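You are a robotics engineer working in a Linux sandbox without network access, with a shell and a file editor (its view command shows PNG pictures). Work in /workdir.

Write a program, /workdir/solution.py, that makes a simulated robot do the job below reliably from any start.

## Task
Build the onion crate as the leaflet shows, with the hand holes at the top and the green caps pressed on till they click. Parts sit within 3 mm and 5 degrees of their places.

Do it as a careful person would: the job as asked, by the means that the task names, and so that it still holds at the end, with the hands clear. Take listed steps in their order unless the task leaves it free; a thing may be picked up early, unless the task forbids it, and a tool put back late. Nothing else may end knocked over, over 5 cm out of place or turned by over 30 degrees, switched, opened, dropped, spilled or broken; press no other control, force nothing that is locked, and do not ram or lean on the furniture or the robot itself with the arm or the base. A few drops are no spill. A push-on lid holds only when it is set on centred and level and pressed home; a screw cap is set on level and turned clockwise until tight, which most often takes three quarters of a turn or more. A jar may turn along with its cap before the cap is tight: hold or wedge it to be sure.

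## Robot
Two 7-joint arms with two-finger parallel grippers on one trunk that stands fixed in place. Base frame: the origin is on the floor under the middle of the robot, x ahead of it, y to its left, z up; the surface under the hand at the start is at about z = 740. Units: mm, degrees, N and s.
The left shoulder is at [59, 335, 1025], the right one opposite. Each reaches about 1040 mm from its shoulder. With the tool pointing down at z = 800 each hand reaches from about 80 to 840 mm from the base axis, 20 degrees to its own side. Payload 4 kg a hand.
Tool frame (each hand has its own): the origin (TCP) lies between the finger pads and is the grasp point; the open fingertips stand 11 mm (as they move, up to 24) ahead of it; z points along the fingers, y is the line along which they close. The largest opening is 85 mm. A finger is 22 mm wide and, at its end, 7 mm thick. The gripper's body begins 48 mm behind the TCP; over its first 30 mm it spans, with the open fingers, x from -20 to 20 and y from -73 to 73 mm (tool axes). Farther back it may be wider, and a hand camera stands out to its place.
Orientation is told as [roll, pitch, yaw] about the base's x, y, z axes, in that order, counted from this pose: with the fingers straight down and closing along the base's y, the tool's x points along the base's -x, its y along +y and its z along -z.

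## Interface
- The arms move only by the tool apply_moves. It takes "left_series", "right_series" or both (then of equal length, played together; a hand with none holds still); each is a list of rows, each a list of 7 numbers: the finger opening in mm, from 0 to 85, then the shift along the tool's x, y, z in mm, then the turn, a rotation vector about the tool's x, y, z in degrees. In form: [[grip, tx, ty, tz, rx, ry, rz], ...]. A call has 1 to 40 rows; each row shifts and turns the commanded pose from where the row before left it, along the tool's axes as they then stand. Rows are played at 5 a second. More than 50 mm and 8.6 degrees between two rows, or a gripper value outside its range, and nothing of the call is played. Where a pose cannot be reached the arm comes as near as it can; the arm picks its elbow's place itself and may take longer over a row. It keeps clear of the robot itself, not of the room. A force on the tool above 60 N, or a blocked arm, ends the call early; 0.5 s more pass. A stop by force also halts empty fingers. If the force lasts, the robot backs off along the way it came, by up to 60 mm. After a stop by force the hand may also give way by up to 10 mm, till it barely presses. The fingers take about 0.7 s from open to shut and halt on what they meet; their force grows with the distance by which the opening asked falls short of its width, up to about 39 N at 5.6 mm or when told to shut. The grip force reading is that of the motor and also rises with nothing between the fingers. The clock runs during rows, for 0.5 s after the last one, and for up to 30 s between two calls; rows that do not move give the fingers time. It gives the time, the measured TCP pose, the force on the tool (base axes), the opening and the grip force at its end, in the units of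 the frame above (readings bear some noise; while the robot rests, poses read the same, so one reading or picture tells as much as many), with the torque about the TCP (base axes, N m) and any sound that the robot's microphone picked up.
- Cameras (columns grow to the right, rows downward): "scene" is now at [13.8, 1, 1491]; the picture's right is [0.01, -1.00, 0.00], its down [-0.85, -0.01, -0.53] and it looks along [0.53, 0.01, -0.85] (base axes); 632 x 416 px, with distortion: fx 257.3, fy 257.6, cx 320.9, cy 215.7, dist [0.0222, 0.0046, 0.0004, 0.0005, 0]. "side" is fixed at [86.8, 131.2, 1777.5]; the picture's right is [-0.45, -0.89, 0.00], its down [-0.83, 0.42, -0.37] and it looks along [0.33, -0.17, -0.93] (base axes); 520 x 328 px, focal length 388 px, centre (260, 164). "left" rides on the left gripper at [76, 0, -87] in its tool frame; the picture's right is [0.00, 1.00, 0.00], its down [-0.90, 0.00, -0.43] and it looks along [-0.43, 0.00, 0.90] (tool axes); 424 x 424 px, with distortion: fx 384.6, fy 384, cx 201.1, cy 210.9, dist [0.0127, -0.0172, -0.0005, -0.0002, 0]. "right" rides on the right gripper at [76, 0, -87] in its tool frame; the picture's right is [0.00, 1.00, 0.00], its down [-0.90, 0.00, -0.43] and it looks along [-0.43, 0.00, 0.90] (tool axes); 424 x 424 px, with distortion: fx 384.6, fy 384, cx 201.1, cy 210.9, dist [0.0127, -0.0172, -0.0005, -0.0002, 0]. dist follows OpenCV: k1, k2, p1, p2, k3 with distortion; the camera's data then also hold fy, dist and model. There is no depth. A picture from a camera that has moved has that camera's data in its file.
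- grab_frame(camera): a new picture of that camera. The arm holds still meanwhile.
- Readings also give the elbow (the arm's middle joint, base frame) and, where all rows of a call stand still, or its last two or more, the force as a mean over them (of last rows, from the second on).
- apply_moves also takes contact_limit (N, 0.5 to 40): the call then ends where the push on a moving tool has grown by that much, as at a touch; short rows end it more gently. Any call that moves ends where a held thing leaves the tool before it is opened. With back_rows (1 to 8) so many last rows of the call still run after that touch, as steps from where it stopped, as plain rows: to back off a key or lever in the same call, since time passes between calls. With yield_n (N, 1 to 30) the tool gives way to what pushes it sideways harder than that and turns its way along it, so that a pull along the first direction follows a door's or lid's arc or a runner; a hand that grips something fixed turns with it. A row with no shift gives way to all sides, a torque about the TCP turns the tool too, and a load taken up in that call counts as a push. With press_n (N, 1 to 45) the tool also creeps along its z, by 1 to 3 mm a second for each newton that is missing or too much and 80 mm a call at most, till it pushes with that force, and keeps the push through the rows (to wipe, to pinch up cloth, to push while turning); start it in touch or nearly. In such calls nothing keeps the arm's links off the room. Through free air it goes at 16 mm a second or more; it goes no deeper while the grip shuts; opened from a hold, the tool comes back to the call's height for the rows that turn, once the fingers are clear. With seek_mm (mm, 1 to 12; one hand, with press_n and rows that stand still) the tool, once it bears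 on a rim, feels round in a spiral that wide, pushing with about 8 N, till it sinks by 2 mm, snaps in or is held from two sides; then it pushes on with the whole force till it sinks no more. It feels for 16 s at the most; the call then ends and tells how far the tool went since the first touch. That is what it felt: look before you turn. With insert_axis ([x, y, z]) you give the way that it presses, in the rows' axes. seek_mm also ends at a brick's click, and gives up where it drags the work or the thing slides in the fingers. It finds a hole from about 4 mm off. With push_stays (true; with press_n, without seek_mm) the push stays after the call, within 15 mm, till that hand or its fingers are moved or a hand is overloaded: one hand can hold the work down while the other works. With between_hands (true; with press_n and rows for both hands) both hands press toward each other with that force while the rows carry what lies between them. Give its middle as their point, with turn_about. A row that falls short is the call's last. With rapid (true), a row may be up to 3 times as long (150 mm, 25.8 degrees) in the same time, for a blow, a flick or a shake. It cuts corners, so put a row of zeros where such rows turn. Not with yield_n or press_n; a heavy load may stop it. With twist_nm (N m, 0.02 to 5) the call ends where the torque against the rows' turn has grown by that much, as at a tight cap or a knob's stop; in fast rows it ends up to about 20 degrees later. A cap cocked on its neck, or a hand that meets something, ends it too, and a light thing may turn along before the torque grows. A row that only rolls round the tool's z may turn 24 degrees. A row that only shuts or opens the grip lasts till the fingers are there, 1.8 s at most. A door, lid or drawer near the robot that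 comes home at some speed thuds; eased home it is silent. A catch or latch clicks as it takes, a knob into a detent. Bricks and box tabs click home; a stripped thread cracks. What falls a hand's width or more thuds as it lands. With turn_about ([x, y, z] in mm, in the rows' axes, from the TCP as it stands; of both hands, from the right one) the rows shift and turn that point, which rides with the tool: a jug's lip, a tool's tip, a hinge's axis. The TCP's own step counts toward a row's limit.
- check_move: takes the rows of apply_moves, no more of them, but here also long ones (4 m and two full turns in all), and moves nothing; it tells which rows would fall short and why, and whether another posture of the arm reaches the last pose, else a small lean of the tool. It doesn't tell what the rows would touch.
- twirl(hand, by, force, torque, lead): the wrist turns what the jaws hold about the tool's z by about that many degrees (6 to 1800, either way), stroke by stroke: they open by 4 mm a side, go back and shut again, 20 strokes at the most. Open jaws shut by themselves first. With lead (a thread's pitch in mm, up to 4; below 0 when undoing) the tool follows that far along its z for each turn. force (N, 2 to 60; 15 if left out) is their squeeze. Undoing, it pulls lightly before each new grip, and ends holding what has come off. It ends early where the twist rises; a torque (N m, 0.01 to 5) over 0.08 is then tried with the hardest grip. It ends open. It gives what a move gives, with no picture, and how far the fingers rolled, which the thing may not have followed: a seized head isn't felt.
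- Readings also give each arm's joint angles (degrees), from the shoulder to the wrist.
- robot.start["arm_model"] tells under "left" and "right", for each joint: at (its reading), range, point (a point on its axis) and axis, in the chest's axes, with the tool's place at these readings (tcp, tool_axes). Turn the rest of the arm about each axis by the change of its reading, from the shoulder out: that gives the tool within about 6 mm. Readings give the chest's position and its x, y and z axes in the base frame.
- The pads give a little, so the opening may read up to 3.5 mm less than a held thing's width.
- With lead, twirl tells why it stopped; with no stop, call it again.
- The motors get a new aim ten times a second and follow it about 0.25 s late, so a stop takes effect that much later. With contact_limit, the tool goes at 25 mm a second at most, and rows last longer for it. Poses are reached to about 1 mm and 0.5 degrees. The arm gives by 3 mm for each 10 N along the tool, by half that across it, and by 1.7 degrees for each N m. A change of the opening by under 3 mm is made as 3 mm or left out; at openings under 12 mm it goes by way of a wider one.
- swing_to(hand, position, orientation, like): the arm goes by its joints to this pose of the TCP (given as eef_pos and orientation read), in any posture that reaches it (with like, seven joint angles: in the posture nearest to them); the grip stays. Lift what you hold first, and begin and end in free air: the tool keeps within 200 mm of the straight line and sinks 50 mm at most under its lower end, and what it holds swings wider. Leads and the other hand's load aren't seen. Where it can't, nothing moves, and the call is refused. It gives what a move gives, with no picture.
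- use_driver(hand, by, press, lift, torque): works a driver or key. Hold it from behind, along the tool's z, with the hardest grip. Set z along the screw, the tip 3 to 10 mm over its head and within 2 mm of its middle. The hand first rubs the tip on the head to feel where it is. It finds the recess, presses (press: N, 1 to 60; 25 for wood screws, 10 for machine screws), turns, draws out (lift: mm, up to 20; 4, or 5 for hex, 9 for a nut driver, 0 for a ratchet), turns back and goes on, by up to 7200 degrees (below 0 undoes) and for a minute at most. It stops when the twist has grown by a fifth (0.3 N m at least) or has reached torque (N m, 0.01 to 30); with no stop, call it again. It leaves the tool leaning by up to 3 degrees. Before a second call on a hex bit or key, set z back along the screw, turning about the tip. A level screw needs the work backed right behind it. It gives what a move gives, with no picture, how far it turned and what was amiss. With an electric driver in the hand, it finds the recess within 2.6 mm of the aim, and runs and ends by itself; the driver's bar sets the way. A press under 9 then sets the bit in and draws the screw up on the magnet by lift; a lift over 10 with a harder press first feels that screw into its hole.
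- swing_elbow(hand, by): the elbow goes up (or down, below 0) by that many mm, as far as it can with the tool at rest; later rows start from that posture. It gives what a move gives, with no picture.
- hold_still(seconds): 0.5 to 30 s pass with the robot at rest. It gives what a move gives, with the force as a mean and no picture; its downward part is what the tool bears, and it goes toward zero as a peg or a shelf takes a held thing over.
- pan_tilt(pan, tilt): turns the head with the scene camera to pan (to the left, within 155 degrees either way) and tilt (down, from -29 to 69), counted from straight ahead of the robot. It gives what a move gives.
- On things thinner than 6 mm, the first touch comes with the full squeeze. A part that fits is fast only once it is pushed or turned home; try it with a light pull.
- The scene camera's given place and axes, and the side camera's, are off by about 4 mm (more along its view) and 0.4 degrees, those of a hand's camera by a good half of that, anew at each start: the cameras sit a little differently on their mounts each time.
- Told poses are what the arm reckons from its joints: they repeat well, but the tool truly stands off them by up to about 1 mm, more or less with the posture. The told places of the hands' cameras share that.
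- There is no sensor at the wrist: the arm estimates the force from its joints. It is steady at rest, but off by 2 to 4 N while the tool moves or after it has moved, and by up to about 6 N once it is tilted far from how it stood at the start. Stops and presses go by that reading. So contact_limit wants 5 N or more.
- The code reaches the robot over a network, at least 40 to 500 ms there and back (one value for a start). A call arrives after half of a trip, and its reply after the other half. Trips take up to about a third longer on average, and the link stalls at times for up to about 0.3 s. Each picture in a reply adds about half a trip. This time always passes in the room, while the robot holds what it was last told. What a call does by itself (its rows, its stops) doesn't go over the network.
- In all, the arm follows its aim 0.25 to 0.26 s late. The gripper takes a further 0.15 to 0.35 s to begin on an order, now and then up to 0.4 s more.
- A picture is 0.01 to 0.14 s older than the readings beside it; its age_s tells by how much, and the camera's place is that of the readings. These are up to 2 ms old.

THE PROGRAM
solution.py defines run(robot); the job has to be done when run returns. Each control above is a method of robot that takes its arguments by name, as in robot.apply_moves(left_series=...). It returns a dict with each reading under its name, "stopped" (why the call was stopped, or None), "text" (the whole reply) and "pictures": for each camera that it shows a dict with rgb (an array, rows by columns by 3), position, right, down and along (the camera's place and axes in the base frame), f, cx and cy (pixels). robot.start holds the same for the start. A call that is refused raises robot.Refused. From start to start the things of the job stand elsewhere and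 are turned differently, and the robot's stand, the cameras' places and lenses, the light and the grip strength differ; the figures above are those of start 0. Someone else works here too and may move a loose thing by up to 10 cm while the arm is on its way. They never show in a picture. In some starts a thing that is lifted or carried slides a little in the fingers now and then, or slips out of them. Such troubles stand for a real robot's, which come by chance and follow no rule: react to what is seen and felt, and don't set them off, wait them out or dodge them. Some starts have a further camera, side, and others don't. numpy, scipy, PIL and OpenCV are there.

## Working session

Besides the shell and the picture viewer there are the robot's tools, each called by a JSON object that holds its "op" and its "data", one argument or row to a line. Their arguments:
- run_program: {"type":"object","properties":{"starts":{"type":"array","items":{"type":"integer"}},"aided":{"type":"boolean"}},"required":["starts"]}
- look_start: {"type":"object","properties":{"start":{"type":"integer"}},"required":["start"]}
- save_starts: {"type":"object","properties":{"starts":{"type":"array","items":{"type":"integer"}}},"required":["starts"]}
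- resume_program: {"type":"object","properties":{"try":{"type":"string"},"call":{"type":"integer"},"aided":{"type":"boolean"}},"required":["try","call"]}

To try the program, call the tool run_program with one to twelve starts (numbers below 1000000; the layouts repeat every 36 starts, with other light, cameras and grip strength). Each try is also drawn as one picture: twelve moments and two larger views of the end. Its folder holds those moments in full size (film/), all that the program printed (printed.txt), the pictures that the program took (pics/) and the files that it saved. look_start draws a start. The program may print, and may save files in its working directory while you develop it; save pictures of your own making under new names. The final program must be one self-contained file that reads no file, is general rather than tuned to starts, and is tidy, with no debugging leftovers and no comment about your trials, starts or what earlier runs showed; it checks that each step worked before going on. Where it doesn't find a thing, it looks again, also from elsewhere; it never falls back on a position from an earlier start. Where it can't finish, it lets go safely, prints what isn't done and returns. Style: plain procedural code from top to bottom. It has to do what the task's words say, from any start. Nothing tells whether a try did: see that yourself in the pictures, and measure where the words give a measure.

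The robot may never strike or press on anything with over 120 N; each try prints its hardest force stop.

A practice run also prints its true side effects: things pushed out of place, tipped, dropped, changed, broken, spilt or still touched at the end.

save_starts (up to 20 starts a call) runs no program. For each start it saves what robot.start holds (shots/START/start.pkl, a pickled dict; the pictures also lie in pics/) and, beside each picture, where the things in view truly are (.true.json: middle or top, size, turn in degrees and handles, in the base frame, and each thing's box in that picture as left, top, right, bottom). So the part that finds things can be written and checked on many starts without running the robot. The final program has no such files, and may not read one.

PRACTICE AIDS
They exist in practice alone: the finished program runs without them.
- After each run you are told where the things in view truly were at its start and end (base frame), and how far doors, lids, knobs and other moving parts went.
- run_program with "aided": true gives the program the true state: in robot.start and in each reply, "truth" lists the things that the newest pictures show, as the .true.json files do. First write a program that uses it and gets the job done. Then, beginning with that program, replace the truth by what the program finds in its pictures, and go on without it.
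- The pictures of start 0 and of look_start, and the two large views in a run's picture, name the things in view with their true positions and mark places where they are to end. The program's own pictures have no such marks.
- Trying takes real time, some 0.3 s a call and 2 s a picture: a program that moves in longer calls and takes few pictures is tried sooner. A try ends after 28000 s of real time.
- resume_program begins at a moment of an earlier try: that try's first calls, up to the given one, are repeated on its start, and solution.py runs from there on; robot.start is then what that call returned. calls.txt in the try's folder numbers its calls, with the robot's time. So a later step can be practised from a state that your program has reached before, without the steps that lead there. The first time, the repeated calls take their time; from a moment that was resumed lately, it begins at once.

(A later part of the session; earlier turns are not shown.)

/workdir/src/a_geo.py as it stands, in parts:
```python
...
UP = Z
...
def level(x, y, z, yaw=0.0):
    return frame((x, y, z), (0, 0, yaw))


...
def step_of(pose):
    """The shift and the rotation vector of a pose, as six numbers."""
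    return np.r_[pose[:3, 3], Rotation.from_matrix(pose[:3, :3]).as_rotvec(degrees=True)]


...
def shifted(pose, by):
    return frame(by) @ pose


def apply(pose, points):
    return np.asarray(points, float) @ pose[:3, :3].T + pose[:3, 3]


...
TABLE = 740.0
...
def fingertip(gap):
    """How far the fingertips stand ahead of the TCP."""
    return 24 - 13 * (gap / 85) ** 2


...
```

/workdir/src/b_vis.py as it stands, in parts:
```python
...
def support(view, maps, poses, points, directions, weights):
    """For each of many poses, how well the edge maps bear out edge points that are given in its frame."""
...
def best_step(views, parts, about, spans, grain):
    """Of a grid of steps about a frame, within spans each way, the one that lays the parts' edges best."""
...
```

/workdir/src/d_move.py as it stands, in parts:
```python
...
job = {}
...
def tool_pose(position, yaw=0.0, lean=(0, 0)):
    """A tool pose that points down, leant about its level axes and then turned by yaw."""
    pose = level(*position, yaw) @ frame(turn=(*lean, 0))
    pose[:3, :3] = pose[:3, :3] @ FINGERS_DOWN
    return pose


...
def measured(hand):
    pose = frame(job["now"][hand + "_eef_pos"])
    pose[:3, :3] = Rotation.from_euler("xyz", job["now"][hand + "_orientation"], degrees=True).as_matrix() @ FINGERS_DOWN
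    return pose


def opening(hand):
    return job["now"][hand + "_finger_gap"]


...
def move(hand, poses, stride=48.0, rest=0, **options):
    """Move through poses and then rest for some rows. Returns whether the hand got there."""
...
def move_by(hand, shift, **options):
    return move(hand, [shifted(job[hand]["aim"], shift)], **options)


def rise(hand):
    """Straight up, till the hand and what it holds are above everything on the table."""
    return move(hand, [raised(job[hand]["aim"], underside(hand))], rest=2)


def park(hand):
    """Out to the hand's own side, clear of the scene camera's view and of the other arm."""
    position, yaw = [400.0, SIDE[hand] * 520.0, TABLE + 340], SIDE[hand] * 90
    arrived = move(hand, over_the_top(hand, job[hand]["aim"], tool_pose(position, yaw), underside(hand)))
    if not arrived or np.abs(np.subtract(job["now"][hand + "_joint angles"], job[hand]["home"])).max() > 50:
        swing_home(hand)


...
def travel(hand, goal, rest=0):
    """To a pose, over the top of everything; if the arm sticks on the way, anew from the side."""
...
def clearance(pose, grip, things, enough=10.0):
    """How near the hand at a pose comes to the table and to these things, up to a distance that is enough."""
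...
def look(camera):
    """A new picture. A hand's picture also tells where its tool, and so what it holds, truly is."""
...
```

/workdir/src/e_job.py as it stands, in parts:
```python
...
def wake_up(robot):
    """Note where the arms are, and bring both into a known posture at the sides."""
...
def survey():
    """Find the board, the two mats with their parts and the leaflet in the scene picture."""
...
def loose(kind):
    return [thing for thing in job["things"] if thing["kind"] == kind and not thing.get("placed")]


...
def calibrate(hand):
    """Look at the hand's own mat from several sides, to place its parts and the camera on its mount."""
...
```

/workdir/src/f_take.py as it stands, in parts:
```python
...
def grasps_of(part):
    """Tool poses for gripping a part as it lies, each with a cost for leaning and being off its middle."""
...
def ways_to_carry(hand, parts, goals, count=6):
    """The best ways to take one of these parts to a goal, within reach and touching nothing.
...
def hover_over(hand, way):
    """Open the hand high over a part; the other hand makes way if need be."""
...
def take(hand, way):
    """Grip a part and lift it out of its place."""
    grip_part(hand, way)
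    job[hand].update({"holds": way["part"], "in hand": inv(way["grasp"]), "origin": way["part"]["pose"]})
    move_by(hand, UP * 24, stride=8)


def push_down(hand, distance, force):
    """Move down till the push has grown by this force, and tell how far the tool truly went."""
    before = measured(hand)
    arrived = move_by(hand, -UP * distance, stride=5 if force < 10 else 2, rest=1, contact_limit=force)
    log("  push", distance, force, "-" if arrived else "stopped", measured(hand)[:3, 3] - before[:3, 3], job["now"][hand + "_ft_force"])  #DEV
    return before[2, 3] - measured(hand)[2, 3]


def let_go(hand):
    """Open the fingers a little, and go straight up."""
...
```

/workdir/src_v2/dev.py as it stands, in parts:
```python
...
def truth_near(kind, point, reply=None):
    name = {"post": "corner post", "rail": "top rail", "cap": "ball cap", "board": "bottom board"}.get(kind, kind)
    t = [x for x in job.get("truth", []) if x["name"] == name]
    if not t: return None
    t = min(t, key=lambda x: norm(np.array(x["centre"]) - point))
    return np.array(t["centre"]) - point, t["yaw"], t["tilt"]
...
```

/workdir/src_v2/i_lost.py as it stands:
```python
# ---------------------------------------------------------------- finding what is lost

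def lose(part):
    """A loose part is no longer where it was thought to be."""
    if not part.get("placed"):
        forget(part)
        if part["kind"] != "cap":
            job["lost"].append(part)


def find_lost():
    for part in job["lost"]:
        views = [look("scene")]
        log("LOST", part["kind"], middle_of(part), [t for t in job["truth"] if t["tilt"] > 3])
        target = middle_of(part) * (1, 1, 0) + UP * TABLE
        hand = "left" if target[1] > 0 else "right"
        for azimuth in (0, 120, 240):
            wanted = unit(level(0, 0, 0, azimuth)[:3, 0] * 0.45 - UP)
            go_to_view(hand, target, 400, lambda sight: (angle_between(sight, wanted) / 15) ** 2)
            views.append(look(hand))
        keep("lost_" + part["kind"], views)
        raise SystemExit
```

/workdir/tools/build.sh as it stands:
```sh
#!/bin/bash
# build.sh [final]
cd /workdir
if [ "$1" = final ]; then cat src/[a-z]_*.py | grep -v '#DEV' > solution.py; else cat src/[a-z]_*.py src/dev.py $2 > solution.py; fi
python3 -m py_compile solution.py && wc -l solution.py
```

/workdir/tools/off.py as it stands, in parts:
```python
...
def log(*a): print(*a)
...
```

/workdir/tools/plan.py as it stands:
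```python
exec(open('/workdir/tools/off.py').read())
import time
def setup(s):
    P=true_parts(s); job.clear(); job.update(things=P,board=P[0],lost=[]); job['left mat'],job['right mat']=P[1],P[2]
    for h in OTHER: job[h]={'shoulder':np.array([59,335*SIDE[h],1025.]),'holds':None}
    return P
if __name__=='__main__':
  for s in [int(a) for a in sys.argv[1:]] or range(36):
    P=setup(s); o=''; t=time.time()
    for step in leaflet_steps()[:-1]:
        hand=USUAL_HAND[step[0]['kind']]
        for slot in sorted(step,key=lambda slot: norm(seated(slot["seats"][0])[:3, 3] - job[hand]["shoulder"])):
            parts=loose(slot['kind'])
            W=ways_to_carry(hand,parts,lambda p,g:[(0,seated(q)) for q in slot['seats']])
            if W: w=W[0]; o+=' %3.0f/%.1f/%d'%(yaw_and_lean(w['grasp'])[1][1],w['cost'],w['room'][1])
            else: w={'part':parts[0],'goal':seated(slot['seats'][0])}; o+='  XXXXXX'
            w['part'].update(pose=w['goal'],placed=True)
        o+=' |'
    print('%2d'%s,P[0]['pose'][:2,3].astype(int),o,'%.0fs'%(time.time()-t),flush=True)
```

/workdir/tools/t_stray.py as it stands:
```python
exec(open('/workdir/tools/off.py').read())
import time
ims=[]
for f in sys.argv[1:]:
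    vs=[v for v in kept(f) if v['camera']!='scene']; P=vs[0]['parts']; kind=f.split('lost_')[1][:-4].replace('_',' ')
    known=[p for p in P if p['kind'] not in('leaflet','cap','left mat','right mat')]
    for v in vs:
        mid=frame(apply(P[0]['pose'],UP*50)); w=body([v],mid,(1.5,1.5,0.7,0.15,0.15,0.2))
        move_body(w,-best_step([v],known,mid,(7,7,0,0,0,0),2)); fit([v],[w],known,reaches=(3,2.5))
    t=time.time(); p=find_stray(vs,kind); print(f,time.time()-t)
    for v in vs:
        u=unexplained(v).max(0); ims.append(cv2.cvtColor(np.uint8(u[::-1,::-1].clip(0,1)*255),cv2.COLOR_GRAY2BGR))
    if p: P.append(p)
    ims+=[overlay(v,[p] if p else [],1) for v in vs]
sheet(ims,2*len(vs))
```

View /workdir/view/a.png

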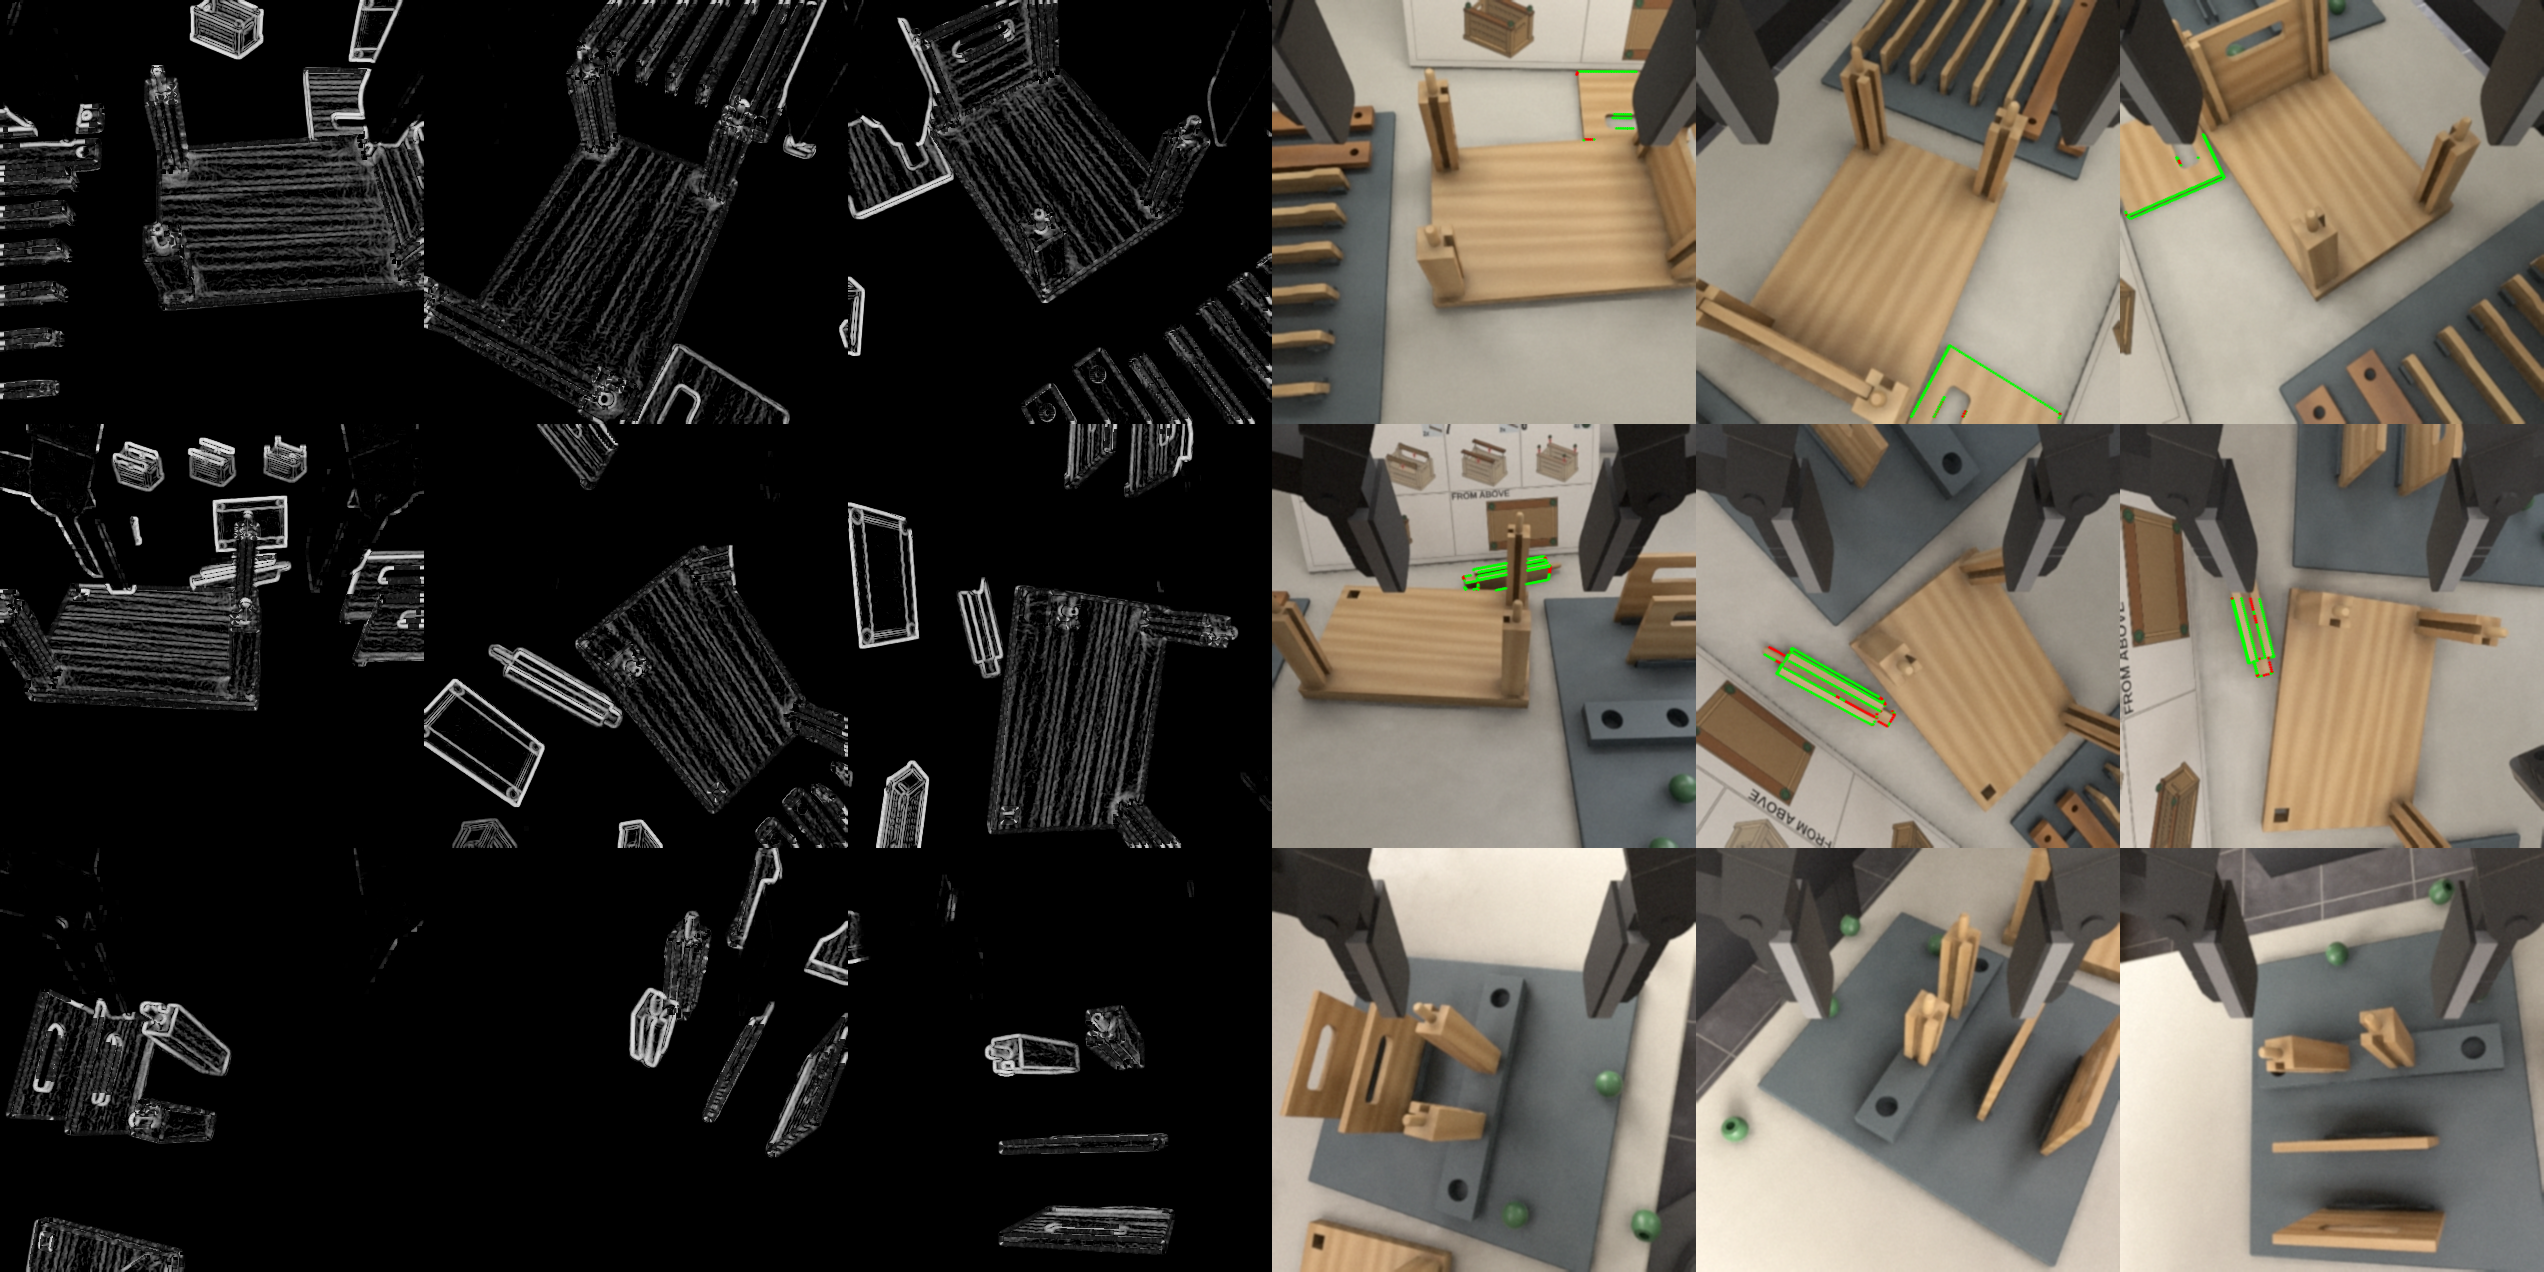

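```bash
cd /workdir/runs; for s in 0 1 2 3 4 5 8 9 10; do grep -B7 -A0 " then " 014_start$s/log.txt | grep -v crate | cut -c1-130 | sed "s/^/$s /"; done; echo; grep -h -B1 "down short" 014_start*/log.txt | grep push | awk '{print}' | cut -c8-90 | awk 'NR%5==0'
```

```text
0  420.1   held [-0.2   0.01  0.08  0.02 -0.07  0.07] f 0.82 219 (array([-1.  ,  0.94,  0.85]), -179.0, 0)
0  420.1   off [-0.59  0.03  0.15 -0.05  0.1   0.19] 0.65
0  426.1   push 110.25 8 stopped [ 0.9  0.  -6.4] [-0.9, 2.5, 2.1]
0  426.1 down short 100.85
0  426.1   held [ 0.14  0.03  0.23 -0.02 -0.85 -0.04] f 0.82 218 (array([-1.47,  0.51,  0.78]), -179.0, 2)
0  426.1 then 1.98 102.31
0 --
0 right joints allow a turn about the tool's z of: [340.0, -80.0]
0 the right tool went since the first touch: [-9.5, -0.1, -40.6]
0 chest position: [0.0, 0.2, 1024.6]
0 chest axes: [[1.0, 0.0, 0.0001], [0.0, 1.0, 0.0], [-0.0001, 0.0, 1.0]]
0 head pan, tilt: [0.1, 56.0]
0 stopped in row 5 (right hand): it sank and bears again, or is held from two sides; the commanded pose is now the measured one
0  471.6 then 12.27 69.28
0 --
0 1362.1   held [ 0.25  0.02 -0.34  0.   -0.    0.  ] f 0.63 30 (array([ -90.1 , -265.55, -138.14]), -152.0, 0)
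0 1362.1   off [-0.11  0.23 -0.66  0.05  0.01 -0.29] 0.25
0 1366.3   push 17.64 8 stopped [ 0.1  1.3 -8.7] [-2.9, 0.8, 3.8]
0 1366.3 down short 5.94
0 1368.8   push 13.94 18 - [ 0.8  0.7 -8.6] [-4.3, 1.2, 10.5]
0 1368.8   held [-0.06  0.    0.03 -0.    0.    0.  ] f 0.73 29 (array([ -90.77, -266.92, -120.5 ]), -152.0, 0)
0 1368.8 then 1.83 -3.0
3  284.3   held [-0.02  0.13  0.03  0.38  0.06 -0.01] f 0.72 228 (array([-0.65,  0.7 ,  1.71]), -178.0, 1)
3  284.3   off [-0.13 -0.05  0.29  0.22 -0.08  0.22] 0.63
3  287.8   push 23.05 8 stopped [ 0.8 -0.6 -7.6] [0.3, 0.1, -1.4]
3  287.8 down short 12.45
3  291.0   push 20.45 18 - [ -0.1   0.5 -14.4] [-0.4, -2.1, 5.7]
3  291.0   held [ 0.03 -0.19 -0.2  -0.22 -0.69 -0.34] f 0.93 182 (array([-0.17,  0.59,  1.7 ]), -178.0, 0)
3  291.0 then 1.4 -1.78
4  250.1   held [-0.01  0.01 -0.05 -0.04  0.04 -0.21] f 0.93 362 (array([ 0.18,  1.21, -0.18]), 177.0, 0)
4  250.1   off [-0.74 -0.61  0.18 -0.07  0.24 -0.31] 1.08
4  253.5   push 22.94 8 stopped [-0.4  0.1 -5.6] [0.8, -0.9, -1.0]
4  253.5 down short 14.34
4  253.5   held [-0.05 -0.07  0.32  0.18  0.33 -0.09] f 0.92 358 (array([ 0.63,  1.35, -0.95]), 177.0, 0)
4  253.5 then 1.01 14.72
5  889.1   held [-0.38 -0.01  0.03 -0.   -0.   -0.  ] f 0.75 45 (array([-185.77,  -90.51, -139.24]), 141.0, 0)
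5  889.1   off [-0.53 -0.17  0.44  0.03  0.08 -0.52] 0.56
5  892.2   push 18.74 8 stopped [ 1.3  0.5 -6.4] [1.4, -1.6, 2.0]
5  892.2 down short 9.34
5  892.2   held [ 0.17  0.   -0.11 -0.   -0.   -0.  ] f 0.78 44 (array([-186.43,  -91.15, -132.91]), 141.0, 0)
5  892.2 then 1.86 9.41
5 --
5  978.5   held [ 0.07 -0.   -0.06 -0.   -0.   -0.  ] f 0.93 28 (array([-184.62,  -89.74, -138.27]), 141.0, 0)
5  978.5   off [-0.12 -0.89 -0.53 -0.23  0.26 -0.08] 0.9
5  981.5   push 17.77 8 stopped [ 0.5  0.9 -6.7] [0.6, 0.2, -1.5]
5  981.5 down short 8.07
5  984.1   push 16.07 18 - [ 1.2  0.1 -7.3] [0.0, -1.2, 14.3]
5  984.1   held [ 1.12  0.04  0.38 -0.   -0.    0.  ] f 0.86 28 (array([-185.4 ,  -91.21, -124.39]), 141.0, 0)
5  984.1 then 1.19 0.89
5 --
5 1159.2   held [ 0.05  0.02  0.11  0.   -0.    0.  ] f 0.81 40 (array([-128.49,  -13.28,  -16.18]), -133.0, 0)
5 1159.2   off [0.3  0.54 1.38 0.06 0.03 0.02] 0.62
5 1162.5   push 19.68 8 stopped [ 1.7  1.5 -7.3] [1.2, -0.5, 2.1]
5 1162.5 down short 9.38
5 1162.5   held [-0.01  0.07  0.21  0.   -0.    0.  ] f 0.72 41 (array([-130.39,  -14.72,   -8.66]), -133.0, 0)
5 1162.5 then 2.32 9.16
8  243.2   held [ 0.15 -0.04 -0.3  -0.   -0.08  0.09] f 0.9 199 (array([-0.07, -0.67, -0.09]), -163.0, 0)
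8  243.2   off [-0.4  -0.21  0.09  0.    0.03 -0.02] 0.46
8  246.2   push 22.8 8 stopped [ 0.2 -0.2 -6.8] [-0.7, -0.1, -0.8]
8  246.2 down short 13.0
8  246.2   held [-0.03 -0.06 -0.15 -0.13  0.13 -0.24] f 0.88 192 (array([-0.25,  0.3 ,  0.77]), -163.0, 0)
8  246.2 then 0.69 14.0

  push 109.88 8 stopped [   0.5   -0.5 -106.1] [-0.8, 0.0, 4.2]
  push 109.98 8 - [   0.4    0.  -107.4] [1.6, 0.1, 5.2]
  push 29.19 8 - [  0.5  -0.5 -25.4] [-0.5, 0.4, 7.4]
  push 18.92 8 - [  1.1   0.3 -14.4] [-2.2, 1.3, 7.9]
  push 109.87 8 stopped [  -0.2    0.1 -106.5] [-1.6, 1.2, 2.6]
  push 110.41 8 stopped [   1.1    0.1 -107. ] [0.0, -0.2, 1.7]
  push 76.64 8 - [  1.8  -0.7 -72.6] [-0.1, -0.2, 4.5]
  push 18.51 8 - [  0.6   0.5 -14.2] [-0.3, -1.1, 8.2]
  push 23.08 8 - [ -0.2  -0.3 -19.1] [-1.6, -0.2, 7.9]
  push 109.9 8 - [   1.1    0.5 -107.2] [-2.3, 0.1, 3.7]
  push 29.17 8 - [ -0.1  -0.5 -25. ] [-0.3, 0.2, 6.7]
  push 18.29 8 - [  0.5   0.7 -14. ] [-0.5, 0.4, 6.7]
  push 109.99 8 - [   0.5    0.2 -106.2] [3.3, -1.1, 5.4]
  push 76.08 8 - [  0.5   0.3 -72.9] [0.3, -0.2, 7.4]
  push 18.3 8 - [  0.    0.8 -15.8] [0.0, -0.1, 3.9]
  push 22.77 8 - [  0.    0.4 -19.5] [-1.3, -0.1, 5.8]
  push 23.06 8 - [  0.    0.6 -19.8] [-1.1, -2.3, 4.1]
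  push 75.86 8 - [  0.8   0.  -73.1] [1.1, 2.0, 6.8]
  push 29.16 8 - [  0.6  -0.3 -25.4] [-1.2, 1.5, 4.7]
  push 19.68 8 stopped [ 1.7  1.5 -7.3] [1.2, -0.5, 2.1]
  push 22.97 8 stopped [ 0.1 -0.2 -7.4] [-1.6, -0.7, -2.3]
  push 23.15 8 - [  0.4   0.3 -20.1] [-0.5, -0.5, 5.2]
  push 109.95 8 stopped [   1.4    0.5 -107.1] [0.1, -0.8, 1.0]
  push 42.66 8 - [  0.6  -0.9 -39.2] [0.8, 0.5, 4.6]
  push 18.22 8 - [  0.5   0.5 -16.7] [1.3, 1.2, 3.0]
  push 23.02 8 - [ -0.1   0.1 -19.2] [-0.9, -3.5, 5.8]
  push 76.29 8 stopped [  0.3  -0.6 -72.8] [0.3, 0.7, 2.4]
  push 28.25 8 stopped [  0.1  -0.4 -24.4] [1.6, 2.6, 0.5]
```

```bash
cd /workdir
cat > /tmp/exp1.py <<'E'
def run(robot):
    wake_up(robot)
    survey()
    calibrate("left")
    hand = "left"
    park("right")
    spot = apply(job["left mat"]["pose"], (0, -190, 0)); spot[2] = TABLE
    log("spot", spot, job["board"]["pose"][:3, 3])
    for gap in (0, 16, 27, 40, 55, 66, 74, 85):
        job[hand]["grip"] = gap
        travel(hand, tool_pose(spot + UP * 40, 90), rest=5) if gap == 0 else move(hand, [tool_pose(spot + UP * 40, 90)], rest=5)
        move_by(hand, -UP * 40, stride=2, contact_limit=6)
        r = robot.hold_still(seconds=0.6)
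        log("gap", gap, opening(hand), "tip", measured(hand)[2, 3] - TABLE, look(hand)["tool"][2, 3] - TABLE, "model", fingertip(gap), r["left_ft_force"], "aim", job[hand]["aim"][2,3] - TABLE)
        move_by(hand, UP * 20)
    rise(hand)
    # lay a rail on the table, and drag it by its top
    rail = loose("rail")[0]
    goal = level(spot[0] + 20, spot[1] - 130, TABLE, 90)
    way = ways_to_carry(hand, [rail], lambda part, grasp: [(0, goal), (0, goal @ level(0, 0, 0, 180))])[0]
    hover_over(hand, way); take(hand, way)
    travel(hand, shifted(way["goal"] @ way["grasp"], UP * 8)); push_down(hand, 10, 6); let_go(hand)
    rail["pose"] = way["goal"]
    for force, way_ in ((5, (20, 0, 0)), (12, (-20, 0, 0)), (12, (0, 30, 0)), (25, (0, -30, 0))):
        look("scene"); before = truth_near("rail", goal[:3, 3])
        job[hand]["grip"] = 0
        travel(hand, tool_pose(goal[:3, 3] + before[0] + UP * 40, 90), rest=5)
        push_down(hand, 25, 6)
        move_by(hand, -UP * force * 0.3, stride=2, rest=2)
        f = job["now"]["left_ft_force"]
        move_by(hand, np.array(way_, float), stride=4, rest=2)
        g = job["now"]["left_ft_force"]
        rise(hand); look("left"); 
        log("drag", force, way_, f, g, before, truth_near("rail", goal[:3, 3]))
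E
tools/build.sh dev /tmp/exp1.py; (while true; do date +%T; top -bn1 | sed -n 8,12p; sleep 30; done > /tmp/top.log 2>&1 &) 
```

```text
1819 solution.py
```

{"op": "run_program", "data": {
  "starts": [0],
  "aided": true
}}

```text
start 0: the program crashed; ended at 106 s after 57 calls; force stops 0; side effects: none; picture: runs/015_start0/film.png
truly, at the start (base frame, mm): bottom board middle [535.0, 30.0, 749.0], turned -90.0 degrees; slat middle [360.0, 320.0, 765.0], turned -90.0 degrees; slat middle [398.0, 320.0, 765.0], turned -90.0 degrees; slat middle [436.0, 320.0, 765.0], turned -90.0 degrees; slat middle [474.0, 320.0, 765.0], turned -90.0 degrees; slat middle [512.0, 320.0, 765.0], turned -90.0 degrees; slat middle [550.0, 320.0, 765.0], turned -90.0 degrees; top rail middle [582.0, 320.0, 761.0], turned -90.0 degrees; top rail middle [630.0, 320.0, 761.0], turned -90.0 degrees; corner post middle [446.0, -158.0, 820.0], turned -91.0 degrees; corner post middle [445.0, -222.0, 820.0], turned -91.0 degrees; corner post middle [443.0, -286.0, 820.0], turned -91.0 degrees; corner post middle [442.0, -350.0, 820.0], turned -91.0 degrees; end board middle [524.0, -256.0, 799.0], turned -91.0 degrees; end board middle [589.0, -257.0, 799.0], turned -91.0 degrees; ball cap middle [380.0, -130.0, 759.0], turned -152.0 degrees
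truly, at the end (base frame, mm): bottom board middle [535.0, 30.0, 749.0], turned -90.0 degrees; slat middle [360.0, 320.0, 765.0], turned -90.0 degrees; slat middle [398.0, 320.0, 765.0], turned -90.0 degrees; slat middle [436.0, 320.0, 765.0], turned -90.0 degrees; slat middle [474.0, 320.0, 765.0], turned -90.0 degrees; slat middle [512.0, 320.0, 765.0], turned -90.0 degrees; slat middle [550.0, 320.0, 765.0], turned -90.0 degrees; top rail middle [582.0, 320.0, 761.0], turned -90.0 degrees; top rail middle [630.0, 320.0, 761.0], turned -90.0 degrees; corner post middle [446.0, -158.0, 820.0], turned -91.0 degrees; corner post middle [445.0, -222.0, 820.0], turned -91.0 degrees; corner post middle [443.0, -286.0, 820.0], turned -91.0 degrees; corner post middle [442.0, -350.0, 820.0], turned -91.0 degrees; end board middle [524.0, -256.0, 799.0], turned -91.0 degrees; end board middle [589.0, -257.0, 799.0], turned -91.0 degrees; ball cap middle [380.0, -130.0, 759.0], turned -152.0 degrees
Traceback (most recent call last):
  File "solution.py", line 1805, in run
    way = ways_to_carry(hand, [rail], lambda part, grasp: [(0, goal), (0, goal @ level(0, 0, 0, 180))])[0]
          ~~~~~~~~~~~~~~~~~~~~~~~~~~~~~~~~~~~~~~~~~~~~~~~~~~~~~~~~~~~~~~~~~~~~~~~~~~~~~~~~~~~~~~~~~~~~~^^^
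IndexError: list index out of range
```

```bash
cd /workdir; tail -12 runs/015_start0/log.txt; tail -30 /tmp/top.log
```

```text
  24.4 left -50 [6.0, 32.0, 6.4, 79.5, -3.8, 68.6, -34.0] [ 0.61 -2.79  5.08 -0.2  -0.03  0.04] [-2.87 -5.29  0.   -0.    0.   -0.32] [0.97 0.98 0.98 0.98 0.98 0.94 0.98 1.  ]
  29.1 left -125 [16.6, 14.0, 26.0, 109.1, -7.3, 58.4, -102.3] [ 0.42 -2.87  4.95 -0.21 -0.03  0.12] [-2.79 -5.2   0.   -0.    0.   -0.4 ] [0.97 0.98 0.98 0.97 0.98 0.94 0.98 1.  ]
  29.1 left [ 0.36 -2.32  5.37 -0.11 -0.01  0.12] [0.97 0.91 0.98 0.97 0.98 0.94 0.98 1.  ]
  29.1 spot [359.13 129.84 740.  ] [531.11  35.86 758.  ]
  41.5 gap 0 0.0 tip 23.9 23.61 model 24.0 [0.9, -1.2, -0.4] aim 23.9
  49.3 gap 16 16.1 tip 24.3 23.92 model 23.54 [1.1, -0.1, 1.6] aim 24.2
  57.3 gap 27 26.8 tip 23.9 23.51 model 22.69 [-0.5, -1.0, 1.3] aim 23.5
  65.5 gap 40 40.0 tip 22.3 22.28 model 21.12 [0.0, -1.9, 1.6] aim 22.2
  73.9 gap 55 54.9 tip 20.0 19.87 model 18.56 [-0.6, -1.0, 1.1] aim 19.9
  82.7 gap 66 66.0 tip 17.3 17.19 model 16.16 [0.8, -0.6, 2.7] aim 17.9
  91.5 gap 74 74.1 tip 14.8 14.98 model 14.15 [0.1, -1.2, 1.1] aim 15.3
 100.7 gap 85 85.3 tip 10.9 10.67 model 11.0 [-0.5, -1.1, 0.6] aim 11.2
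12:44:51
    1 root      10 -10   66852  14392  10132 S   0.0   0.4   0:56.86 process_a+
    2 root      20   0       0      0      0 S   0.0   0.0   0:00.00 kthreadd
    3 root      20   0       0      0      0 S   0.0   0.0   0:00.00 pool_work+
    4 root       0 -20       0      0      0 I   0.0   0.0   0:00.00 kworker/R+
    5 root       0 -20       0      0      0 I   0.0   0.0   0:00.00 kworker/R+
12:45:21
    1 root      10 -10   66876  14400  10132 S   0.0   0.4   0:56.95 process_a+
    2 root      20   0       0      0      0 S   0.0   0.0   0:00.00 kthreadd
    3 root      20   0       0      0      0 S   0.0   0.0   0:00.00 pool_work+
    4 root       0 -20       0      0      0 I   0.0   0.0   0:00.00 kworker/R+
    5 root       0 -20       0      0      0 I   0.0   0.0   0:00.00 kworker/R+
12:45:51
 4165 agent     20   0  491816 112152  51824 S  14.8   2.7   0:05.03 python3.13
 2987 root      20   0       0      0      0 I   4.9   0.0   0:40.04 kdamond.0
    1 root      10 -10   67264  14716  10132 S   0.0   0.4   0:57.05 process_a+
    2 root      20   0       0      0      0 S   0.0   0.0   0:00.00 kthreadd
    3 root      20   0       0      0      0 S   0.0   0.0   0:00.00 pool_work+
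12:46:22
    1 root      10 -10   66852  14392  10132 S   0.0   0.4   0:57.15 process_a+
    2 root      20   0       0      0      0 S   0.0   0.0   0:00.00 kthreadd
    3 root      20   0       0      0      0 S   0.0   0.0   0:00.00 pool_work+
    4 root       0 -20       0      0      0 I   0.0   0.0   0:00.00 kworker/R+
    5 root       0 -20       0      0      0 I   0.0   0.0   0:00.00 kworker/R+
12:46:52
    1 root      10 -10   66840  14384  10132 S   0.0   0.4   0:57.25 process_a+
    2 root      20   0       0      0      0 S   0.0   0.0   0:00.00 kthreadd
    3 root      20   0       0      0      0 S   0.0   0.0   0:00.00 pool_work+
    4 root       0 -20       0      0      0 I   0.0   0.0   0:00.00 kworker/R+
    5 root       0 -20       0      0      0 I   0.0   0.0   0:00.00 kworker/R+
```

```bash
cd /workdir; pkill -f "top -bn1"; sed -i 's|    return 24 - 13 \* (gap / 85) \*\* 2|    return np.sqrt(55 ** 2 - ((gap - 13) / 2) ** 2) - 31|' src/a_geo.py; grep -n -A3 "def fingertip" src/a_geo.py
python3 - <<'E'
s=open('/tmp/exp1.py').read()
a=s.index('    for gap in'); b=s.index('    # lay')
s=s[:a]+s[b:]
s=s.replace('level(spot[0] + 20, spot[1] - 130, TABLE, 90)','level(385, 45, TABLE + 0.5, 90)').replace('(0, 30, 0)','(0, -20, 0)').replace('(25, (0, -30, 0))','(25, (0, 20, 0))')
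open('/tmp/exp1.py','w').write(s)
E
tools/build.sh dev /tmp/exp1.py
```

```text
214:def fingertip(gap):
215-    """How far the fingertips stand ahead of the TCP."""
216-    return np.sqrt(55 ** 2 - ((gap - 13) / 2) ** 2) - 31
217-
1811 solution.py
```

{"op": "run_program", "data": {
  "starts": [0],
  "aided": true
}}

```text
start 0: the program crashed; ended at 30 s after 16 calls; force stops 0; side effects: none; picture: runs/016_start0/film.png
truly, at the start (base frame, mm): bottom board middle [535.0, 30.0, 749.0], turned -90.0 degrees; slat middle [360.0, 320.0, 765.0], turned -90.0 degrees; slat middle [398.0, 320.0, 765.0], turned -90.0 degrees; slat middle [436.0, 320.0, 765.0], turned -90.0 degrees; slat middle [474.0, 320.0, 765.0], turned -90.0 degrees; slat middle [512.0, 320.0, 765.0], turned -90.0 degrees; slat middle [550.0, 320.0, 765.0], turned -90.0 degrees; top rail middle [582.0, 320.0, 761.0], turned -90.0 degrees; top rail middle [630.0, 320.0, 761.0], turned -90.0 degrees; corner post middle [446.0, -158.0, 820.0], turned -91.0 degrees; corner post middle [445.0, -222.0, 820.0], turned -91.0 degrees; corner post middle [443.0, -286.0, 820.0], turned -91.0 degrees; corner post middle [442.0, -350.0, 820.0], turned -91.0 degrees; end board middle [524.0, -256.0, 799.0], turned -91.0 degrees; end board middle [589.0, -257.0, 799.0], turned -91.0 degrees; ball cap middle [380.0, -130.0, 759.0], turned -152.0 degrees
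truly, at the end (base frame, mm): bottom board middle [535.0, 30.0, 749.0], turned -90.0 degrees; slat middle [360.0, 320.0, 765.0], turned -90.0 degrees; slat middle [398.0, 320.0, 765.0], turned -90.0 degrees; slat middle [436.0, 320.0, 765.0], turned -90.0 degrees; slat middle [474.0, 320.0, 765.0], turned -90.0 degrees; slat middle [512.0, 320.0, 765.0], turned -90.0 degrees; slat middle [550.0, 320.0, 765.0], turned -90.0 degrees; top rail middle [582.0, 320.0, 761.0], turned -90.0 degrees; top rail middle [630.0, 320.0, 761.0], turned -90.0 degrees; corner post middle [446.0, -158.0, 820.0], turned -91.0 degrees; corner post middle [445.0, -222.0, 820.0], turned -91.0 degrees; corner post middle [443.0, -286.0, 820.0], turned -91.0 degrees; corner post middle [442.0, -350.0, 820.0], turned -91.0 degrees; end board middle [524.0, -256.0, 799.0], turned -91.0 degrees; end board middle [589.0, -257.0, 799.0], turned -91.0 degrees; ball cap middle [380.0, -130.0, 759.0], turned -152.0 degrees
Traceback (most recent call last):
  File "solution.py", line 1797, in run
    way = ways_to_carry(hand, [rail], lambda part, grasp: [(0, goal), (0, goal @ level(0, 0, 0, 180))])[0]
          ~~~~~~~~~~~~~~~~~~~~~~~~~~~~~~~~~~~~~~~~~~~~~~~~~~~~~~~~~~~~~~~~~~~~~~~~~~~~~~~~~~~~~~~~~~~~~^^^
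IndexError: list index out of range
```

```bash
cd /workdir; tail -7 runs/016_start0/log.txt; grep drag runs/016_start0/log.txt
```

```text
  12.6 left 120 [-22.1, 21.3, -37.8, 102.7, 14.7, 61.0, 119.0] [ 0.03 -1.24  5.49 -0.27  0.17  0.07] [-1.58 -3.47  0.   -0.    0.   -0.35] [0.99 1.   0.99 0.98 0.98 0.96 1.   0.99]
  16.0 left 85 [-16.7, 17.6, -30.3, 106.0, 10.1, 59.3, 87.3] [-0.81 -3.12  4.86 -0.35  0.14  0.08] [-2.2  -5.25  0.   -0.   -0.   -0.37] [0.96 0.98 0.98 0.98 0.98 0.97 0.99 0.99]
  20.2 left 20 [-7.6, 32.4, -9.1, 79.4, 5.2, 68.5, 27.8] [ 1.6  -3.08  4.89 -0.22 -0.15  0.21] [-3.28 -5.77  0.   -0.    0.   -0.52] [0.98 0.98 0.97 0.97 0.98 0.96 0.97 1.  ]
  24.4 left -50 [5.8, 32.1, 6.2, 79.3, -3.7, 68.7, -34.1] [ 0.01 -2.74  5.1  -0.2   0.12 -0.23] [-2.97 -5.85  0.   -0.    0.   -0.01] [0.97 0.98 0.97 0.97 0.97 0.93 0.96 1.  ]
  29.2 left -125 [16.5, 13.9, 25.8, 109.2, -7.2, 58.3, -102.6] [ 0.25 -2.91  5.   -0.2   0.01 -0.01] [-2.84 -5.31  0.   -0.    0.   -0.25] [0.96 0.98 0.98 0.97 0.97 0.94 0.98 1.  ]
  29.2 left [ 0.19 -2.32  5.5  -0.1   0.03 -0.04] [0.97 0.91 0.98 0.97 0.98 0.94 0.98 1.  ]
  29.2 spot [359.57 129.39 740.  ] [531.11  35.86 758.  ]
```

```bash
cd /workdir; python3 tools/plan.py 0 5; cat > /tmp/t.py <<'E'
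__name__='x'
exec(open('/workdir/tools/plan.py').read())
P=setup(0); rail=loose('rail')[0]
for cost,how,pick in list(grasps_of(rail))[45:50]:
    print(cost, step_of(pick), [round(clearance(shifted(pick,UP*l),how['gap'],[t]),1) for l in (0,8) for t in P[:3]+[rail,P[8]]])
E
python3 /tmp/t.py
```

```text
 0 [535  30]    0/0.0/0   0/0.0/0  10/0.1/0  20/0.9/0 |   0/0.0/0  10/0.2/0 |   0/0.2/0   0/0.2/0 |   0/0.3/0 -10/0.5/4 | -10/0.5/0   0/0.7/12 |   0/0.2/0   0/0.2/0 | 11s
 5 [524  79]    0/0.0/0 -10/0.1/0  10/0.1/0  30/1.2/0 |   0/0.0/0 -20/0.4/0 |   0/0.2/0  10/0.4/0 | -10/0.5/4   0/0.7/12 | -10/0.6/0 -20/0.8/4 |   0/0.2/0   0/0.2/0 | 9s
0.0 [ 582.    320.    775.    127.28 -127.28    0.  ] [10.0, np.float64(4.0), 10.0, np.float64(4.0), np.float64(0.0), 10.0, 10.0, 10.0, np.float64(4.0), np.float64(0.0)]
0.19753086419753085 [ 582.    340.    775.    127.28 -127.28    0.  ] [10.0, np.float64(4.0), 10.0, np.float64(4.0), np.float64(0.0), 10.0, 10.0, 10.0, np.float64(4.0), np.float64(0.0)]
1.234567901234568 [ 582.    370.    775.    127.28 -127.28    0.  ] [10.0, np.float64(0.0), 10.0, np.float64(4.0), np.float64(0.0), 10.0, np.float64(4.0), 10.0, np.float64(4.0), np.float64(0.0)]
2.777777777777778 [ 582.    395.    775.    127.28 -127.28    0.  ] [10.0, np.float64(0.0), 10.0, np.float64(4.0), np.float64(0.0), 10.0, np.float64(0.0), 10.0, np.float64(4.0), np.float64(0.0)]
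2.8888888888888893 [ 582.    247.43  774.79  122.05 -122.05   10.68] [10.0, np.float64(0.0), 10.0, np.float64(4.0), np.float64(0.0), 10.0, np.float64(0.4), 10.0, np.float64(4.0), np.float64(0.0)]
```

```bash
cd /workdir; tail -28 solution.py | head -14; cat > /tmp/t.py <<'E'
__name__='x'
exec(open('/workdir/tools/plan.py').read())
P=setup(0); rail=loose('rail')[0]
goal=level(385, 45, TABLE + 0.5, 90)
print(len(ways_to_carry('left', [rail], lambda part, grasp: [(0, goal), (0, goal @ level(0, 0, 0, 180))])))
print(len(ways_to_carry('left', [rail], lambda part, grasp: [(0, rail['pose'])])))
for cost,how,pick in list(grasps_of(rail))[45:46]:
    for l in (0,4,8):
        print([(t['kind'],round(float(clearance(shifted(pick,UP*l),how['gap'],[t])),1)) for t in P])
E
python3 /tmp/t.py
```

```text
    except SystemExit:
        print("stopped for a lost part")
def run(robot):
    wake_up(robot)
    survey()
    calibrate("left")
    hand = "left"
    park("right")
    spot = apply(job["left mat"]["pose"], (0, -190, 0)); spot[2] = TABLE
    log("spot", spot, job["board"]["pose"][:3, 3])
    # lay a rail on the table, and drag it by its top
    rail = loose("rail")[0]
    goal = level(385, 45, TABLE + 0.5, 90)
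    way = ways_to_carry(hand, [rail], lambda part, grasp: [(0, goal), (0, goal @ level(0, 0, 0, 180))])[0]
0
0
[('board', 10.0), ('left mat', 4.0), ('right mat', 10.0), ('slat', 10.0), ('slat', 10.0), ('slat', 10.0), ('slat', 10.0), ('slat', 10.0), ('slat', 0.0), ('rail', 4.0), ('rail', 4.0), ('post', 10.0), ('post', 10.0), ('post', 10.0), ('post', 10.0), ('end board', 10.0), ('end board', 10.0)]
[('board', 10.0), ('left mat', 8.0), ('right mat', 10.0), ('slat', 10.0), ('slat', 10.0), ('slat', 10.0), ('slat', 10.0), ('slat', 10.0), ('slat', 0.0), ('rail', 4.0), ('rail', 4.0), ('post', 10.0), ('post', 10.0), ('post', 10.0), ('post', 10.0), ('end board', 10.0), ('end board', 10.0)]
[('board', 10.0), ('left mat', 10.0), ('right mat', 10.0), ('slat', 10.0), ('slat', 10.0), ('slat', 10.0), ('slat', 10.0), ('slat', 10.0), ('slat', 0.0), ('rail', 4.0), ('rail', 4.0), ('post', 10.0), ('post', 10.0), ('post', 10.0), ('post', 10.0), ('end board', 10.0), ('end board', 10.0)]
```

```bash
cd /workdir; sed -i 's/loose("rail")\[0\]/loose("rail")[1]/' /tmp/exp1.py; tools/build.sh dev /tmp/exp1.py
```

```text
1811 solution.py
```

{"op": "run_program", "data": {
  "starts": [0],
  "aided": true
}}

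```text
start 0: the program ran to its end; ended at 107 s after 58 calls; force stops 0; side effects: none; picture: runs/017_start0/film.png
truly, at the start (base frame, mm): bottom board middle [535.0, 30.0, 749.0], turned -90.0 degrees; slat middle [360.0, 320.0, 765.0], turned -90.0 degrees; slat middle [398.0, 320.0, 765.0], turned -90.0 degrees; slat middle [436.0, 320.0, 765.0], turned -90.0 degrees; slat middle [474.0, 320.0, 765.0], turned -90.0 degrees; slat middle [512.0, 320.0, 765.0], turned -90.0 degrees; slat middle [550.0, 320.0, 765.0], turned -90.0 degrees; top rail middle [582.0, 320.0, 761.0], turned -90.0 degrees; top rail middle [630.0, 320.0, 761.0], turned -90.0 degrees; corner post middle [446.0, -158.0, 820.0], turned -91.0 degrees; corner post middle [445.0, -222.0, 820.0], turned -91.0 degrees; corner post middle [443.0, -286.0, 820.0], turned -91.0 degrees; corner post middle [442.0, -350.0, 820.0], turned -91.0 degrees; end board middle [524.0, -256.0, 799.0], turned -91.0 degrees; end board middle [589.0, -257.0, 799.0], turned -91.0 degrees; ball cap middle [380.0, -130.0, 759.0], turned -152.0 degrees
truly, at the end (base frame, mm): bottom board middle [535.0, 30.0, 749.0], turned -90.0 degrees; slat middle [360.0, 320.0, 765.0], turned -90.0 degrees; slat middle [398.0, 320.0, 765.0], turned -90.0 degrees; slat middle [436.0, 320.0, 765.0], turned -90.0 degrees; slat middle [474.0, 320.0, 765.0], turned -90.0 degrees; slat middle [512.0, 320.0, 765.0], turned -90.0 degrees; slat middle [550.0, 320.0, 765.0], turned -90.0 degrees; top rail middle [582.0, 320.0, 761.0], turned -90.0 degrees; top rail middle [390.0, 43.0, 745.0], turned -95.0 degrees; corner post middle [446.0, -158.0, 820.0], turned -91.0 degrees; corner post middle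 [445.0, -222.0, 820.0], turned -91.0 degrees; corner post middle [443.0, -286.0, 820.0], turned -91.0 degrees; corner post middle [442.0, -350.0, 820.0], turned -91.0 degrees; end board middle [524.0, -256.0, 799.0], turned -91.0 degrees; end board middle [589.0, -257.0, 799.0], turned -91.0 degrees; ball cap middle [380.0, -130.0, 759.0], turned -152.0 degrees
```

```bash
cd /workdir; grep drag runs/017_start0/log.txt
```

```text
  68.7 drag 5 (20, 0, 0) [0.5, -2.0, 3.9] [-1.6, -1.1, 5.3] (array([0. , 1. , 4.5]), -90.0, 0) (array([20. ,  0. ,  4.5]), -96.0, 0)
  80.1 drag 12 (-20, 0, 0) [-0.3, -1.3, 8.2] [4.3, -1.1, 7.2] (array([20. ,  0. ,  4.5]), -96.0, 0) (array([1. , 1. , 4.5]), -96.0, 0)
  91.4 drag 12 (0, -20, 0) [-1.6, -0.6, 10.1] [1.0, 3.6, 9.1] (array([1. , 1. , 4.5]), -96.0, 0) (array([  2. , -18. ,   4.5]), -96.0, 0)
 106.5 drag 25 (0, 20, 0) [-3.7, 1.8, 18.2] [1.0, -2.6, 15.6] (array([  2. , -18. ,   4.5]), -96.0, 0) (array([ 5. , -2. ,  4.5]), -95.0, 0)
```

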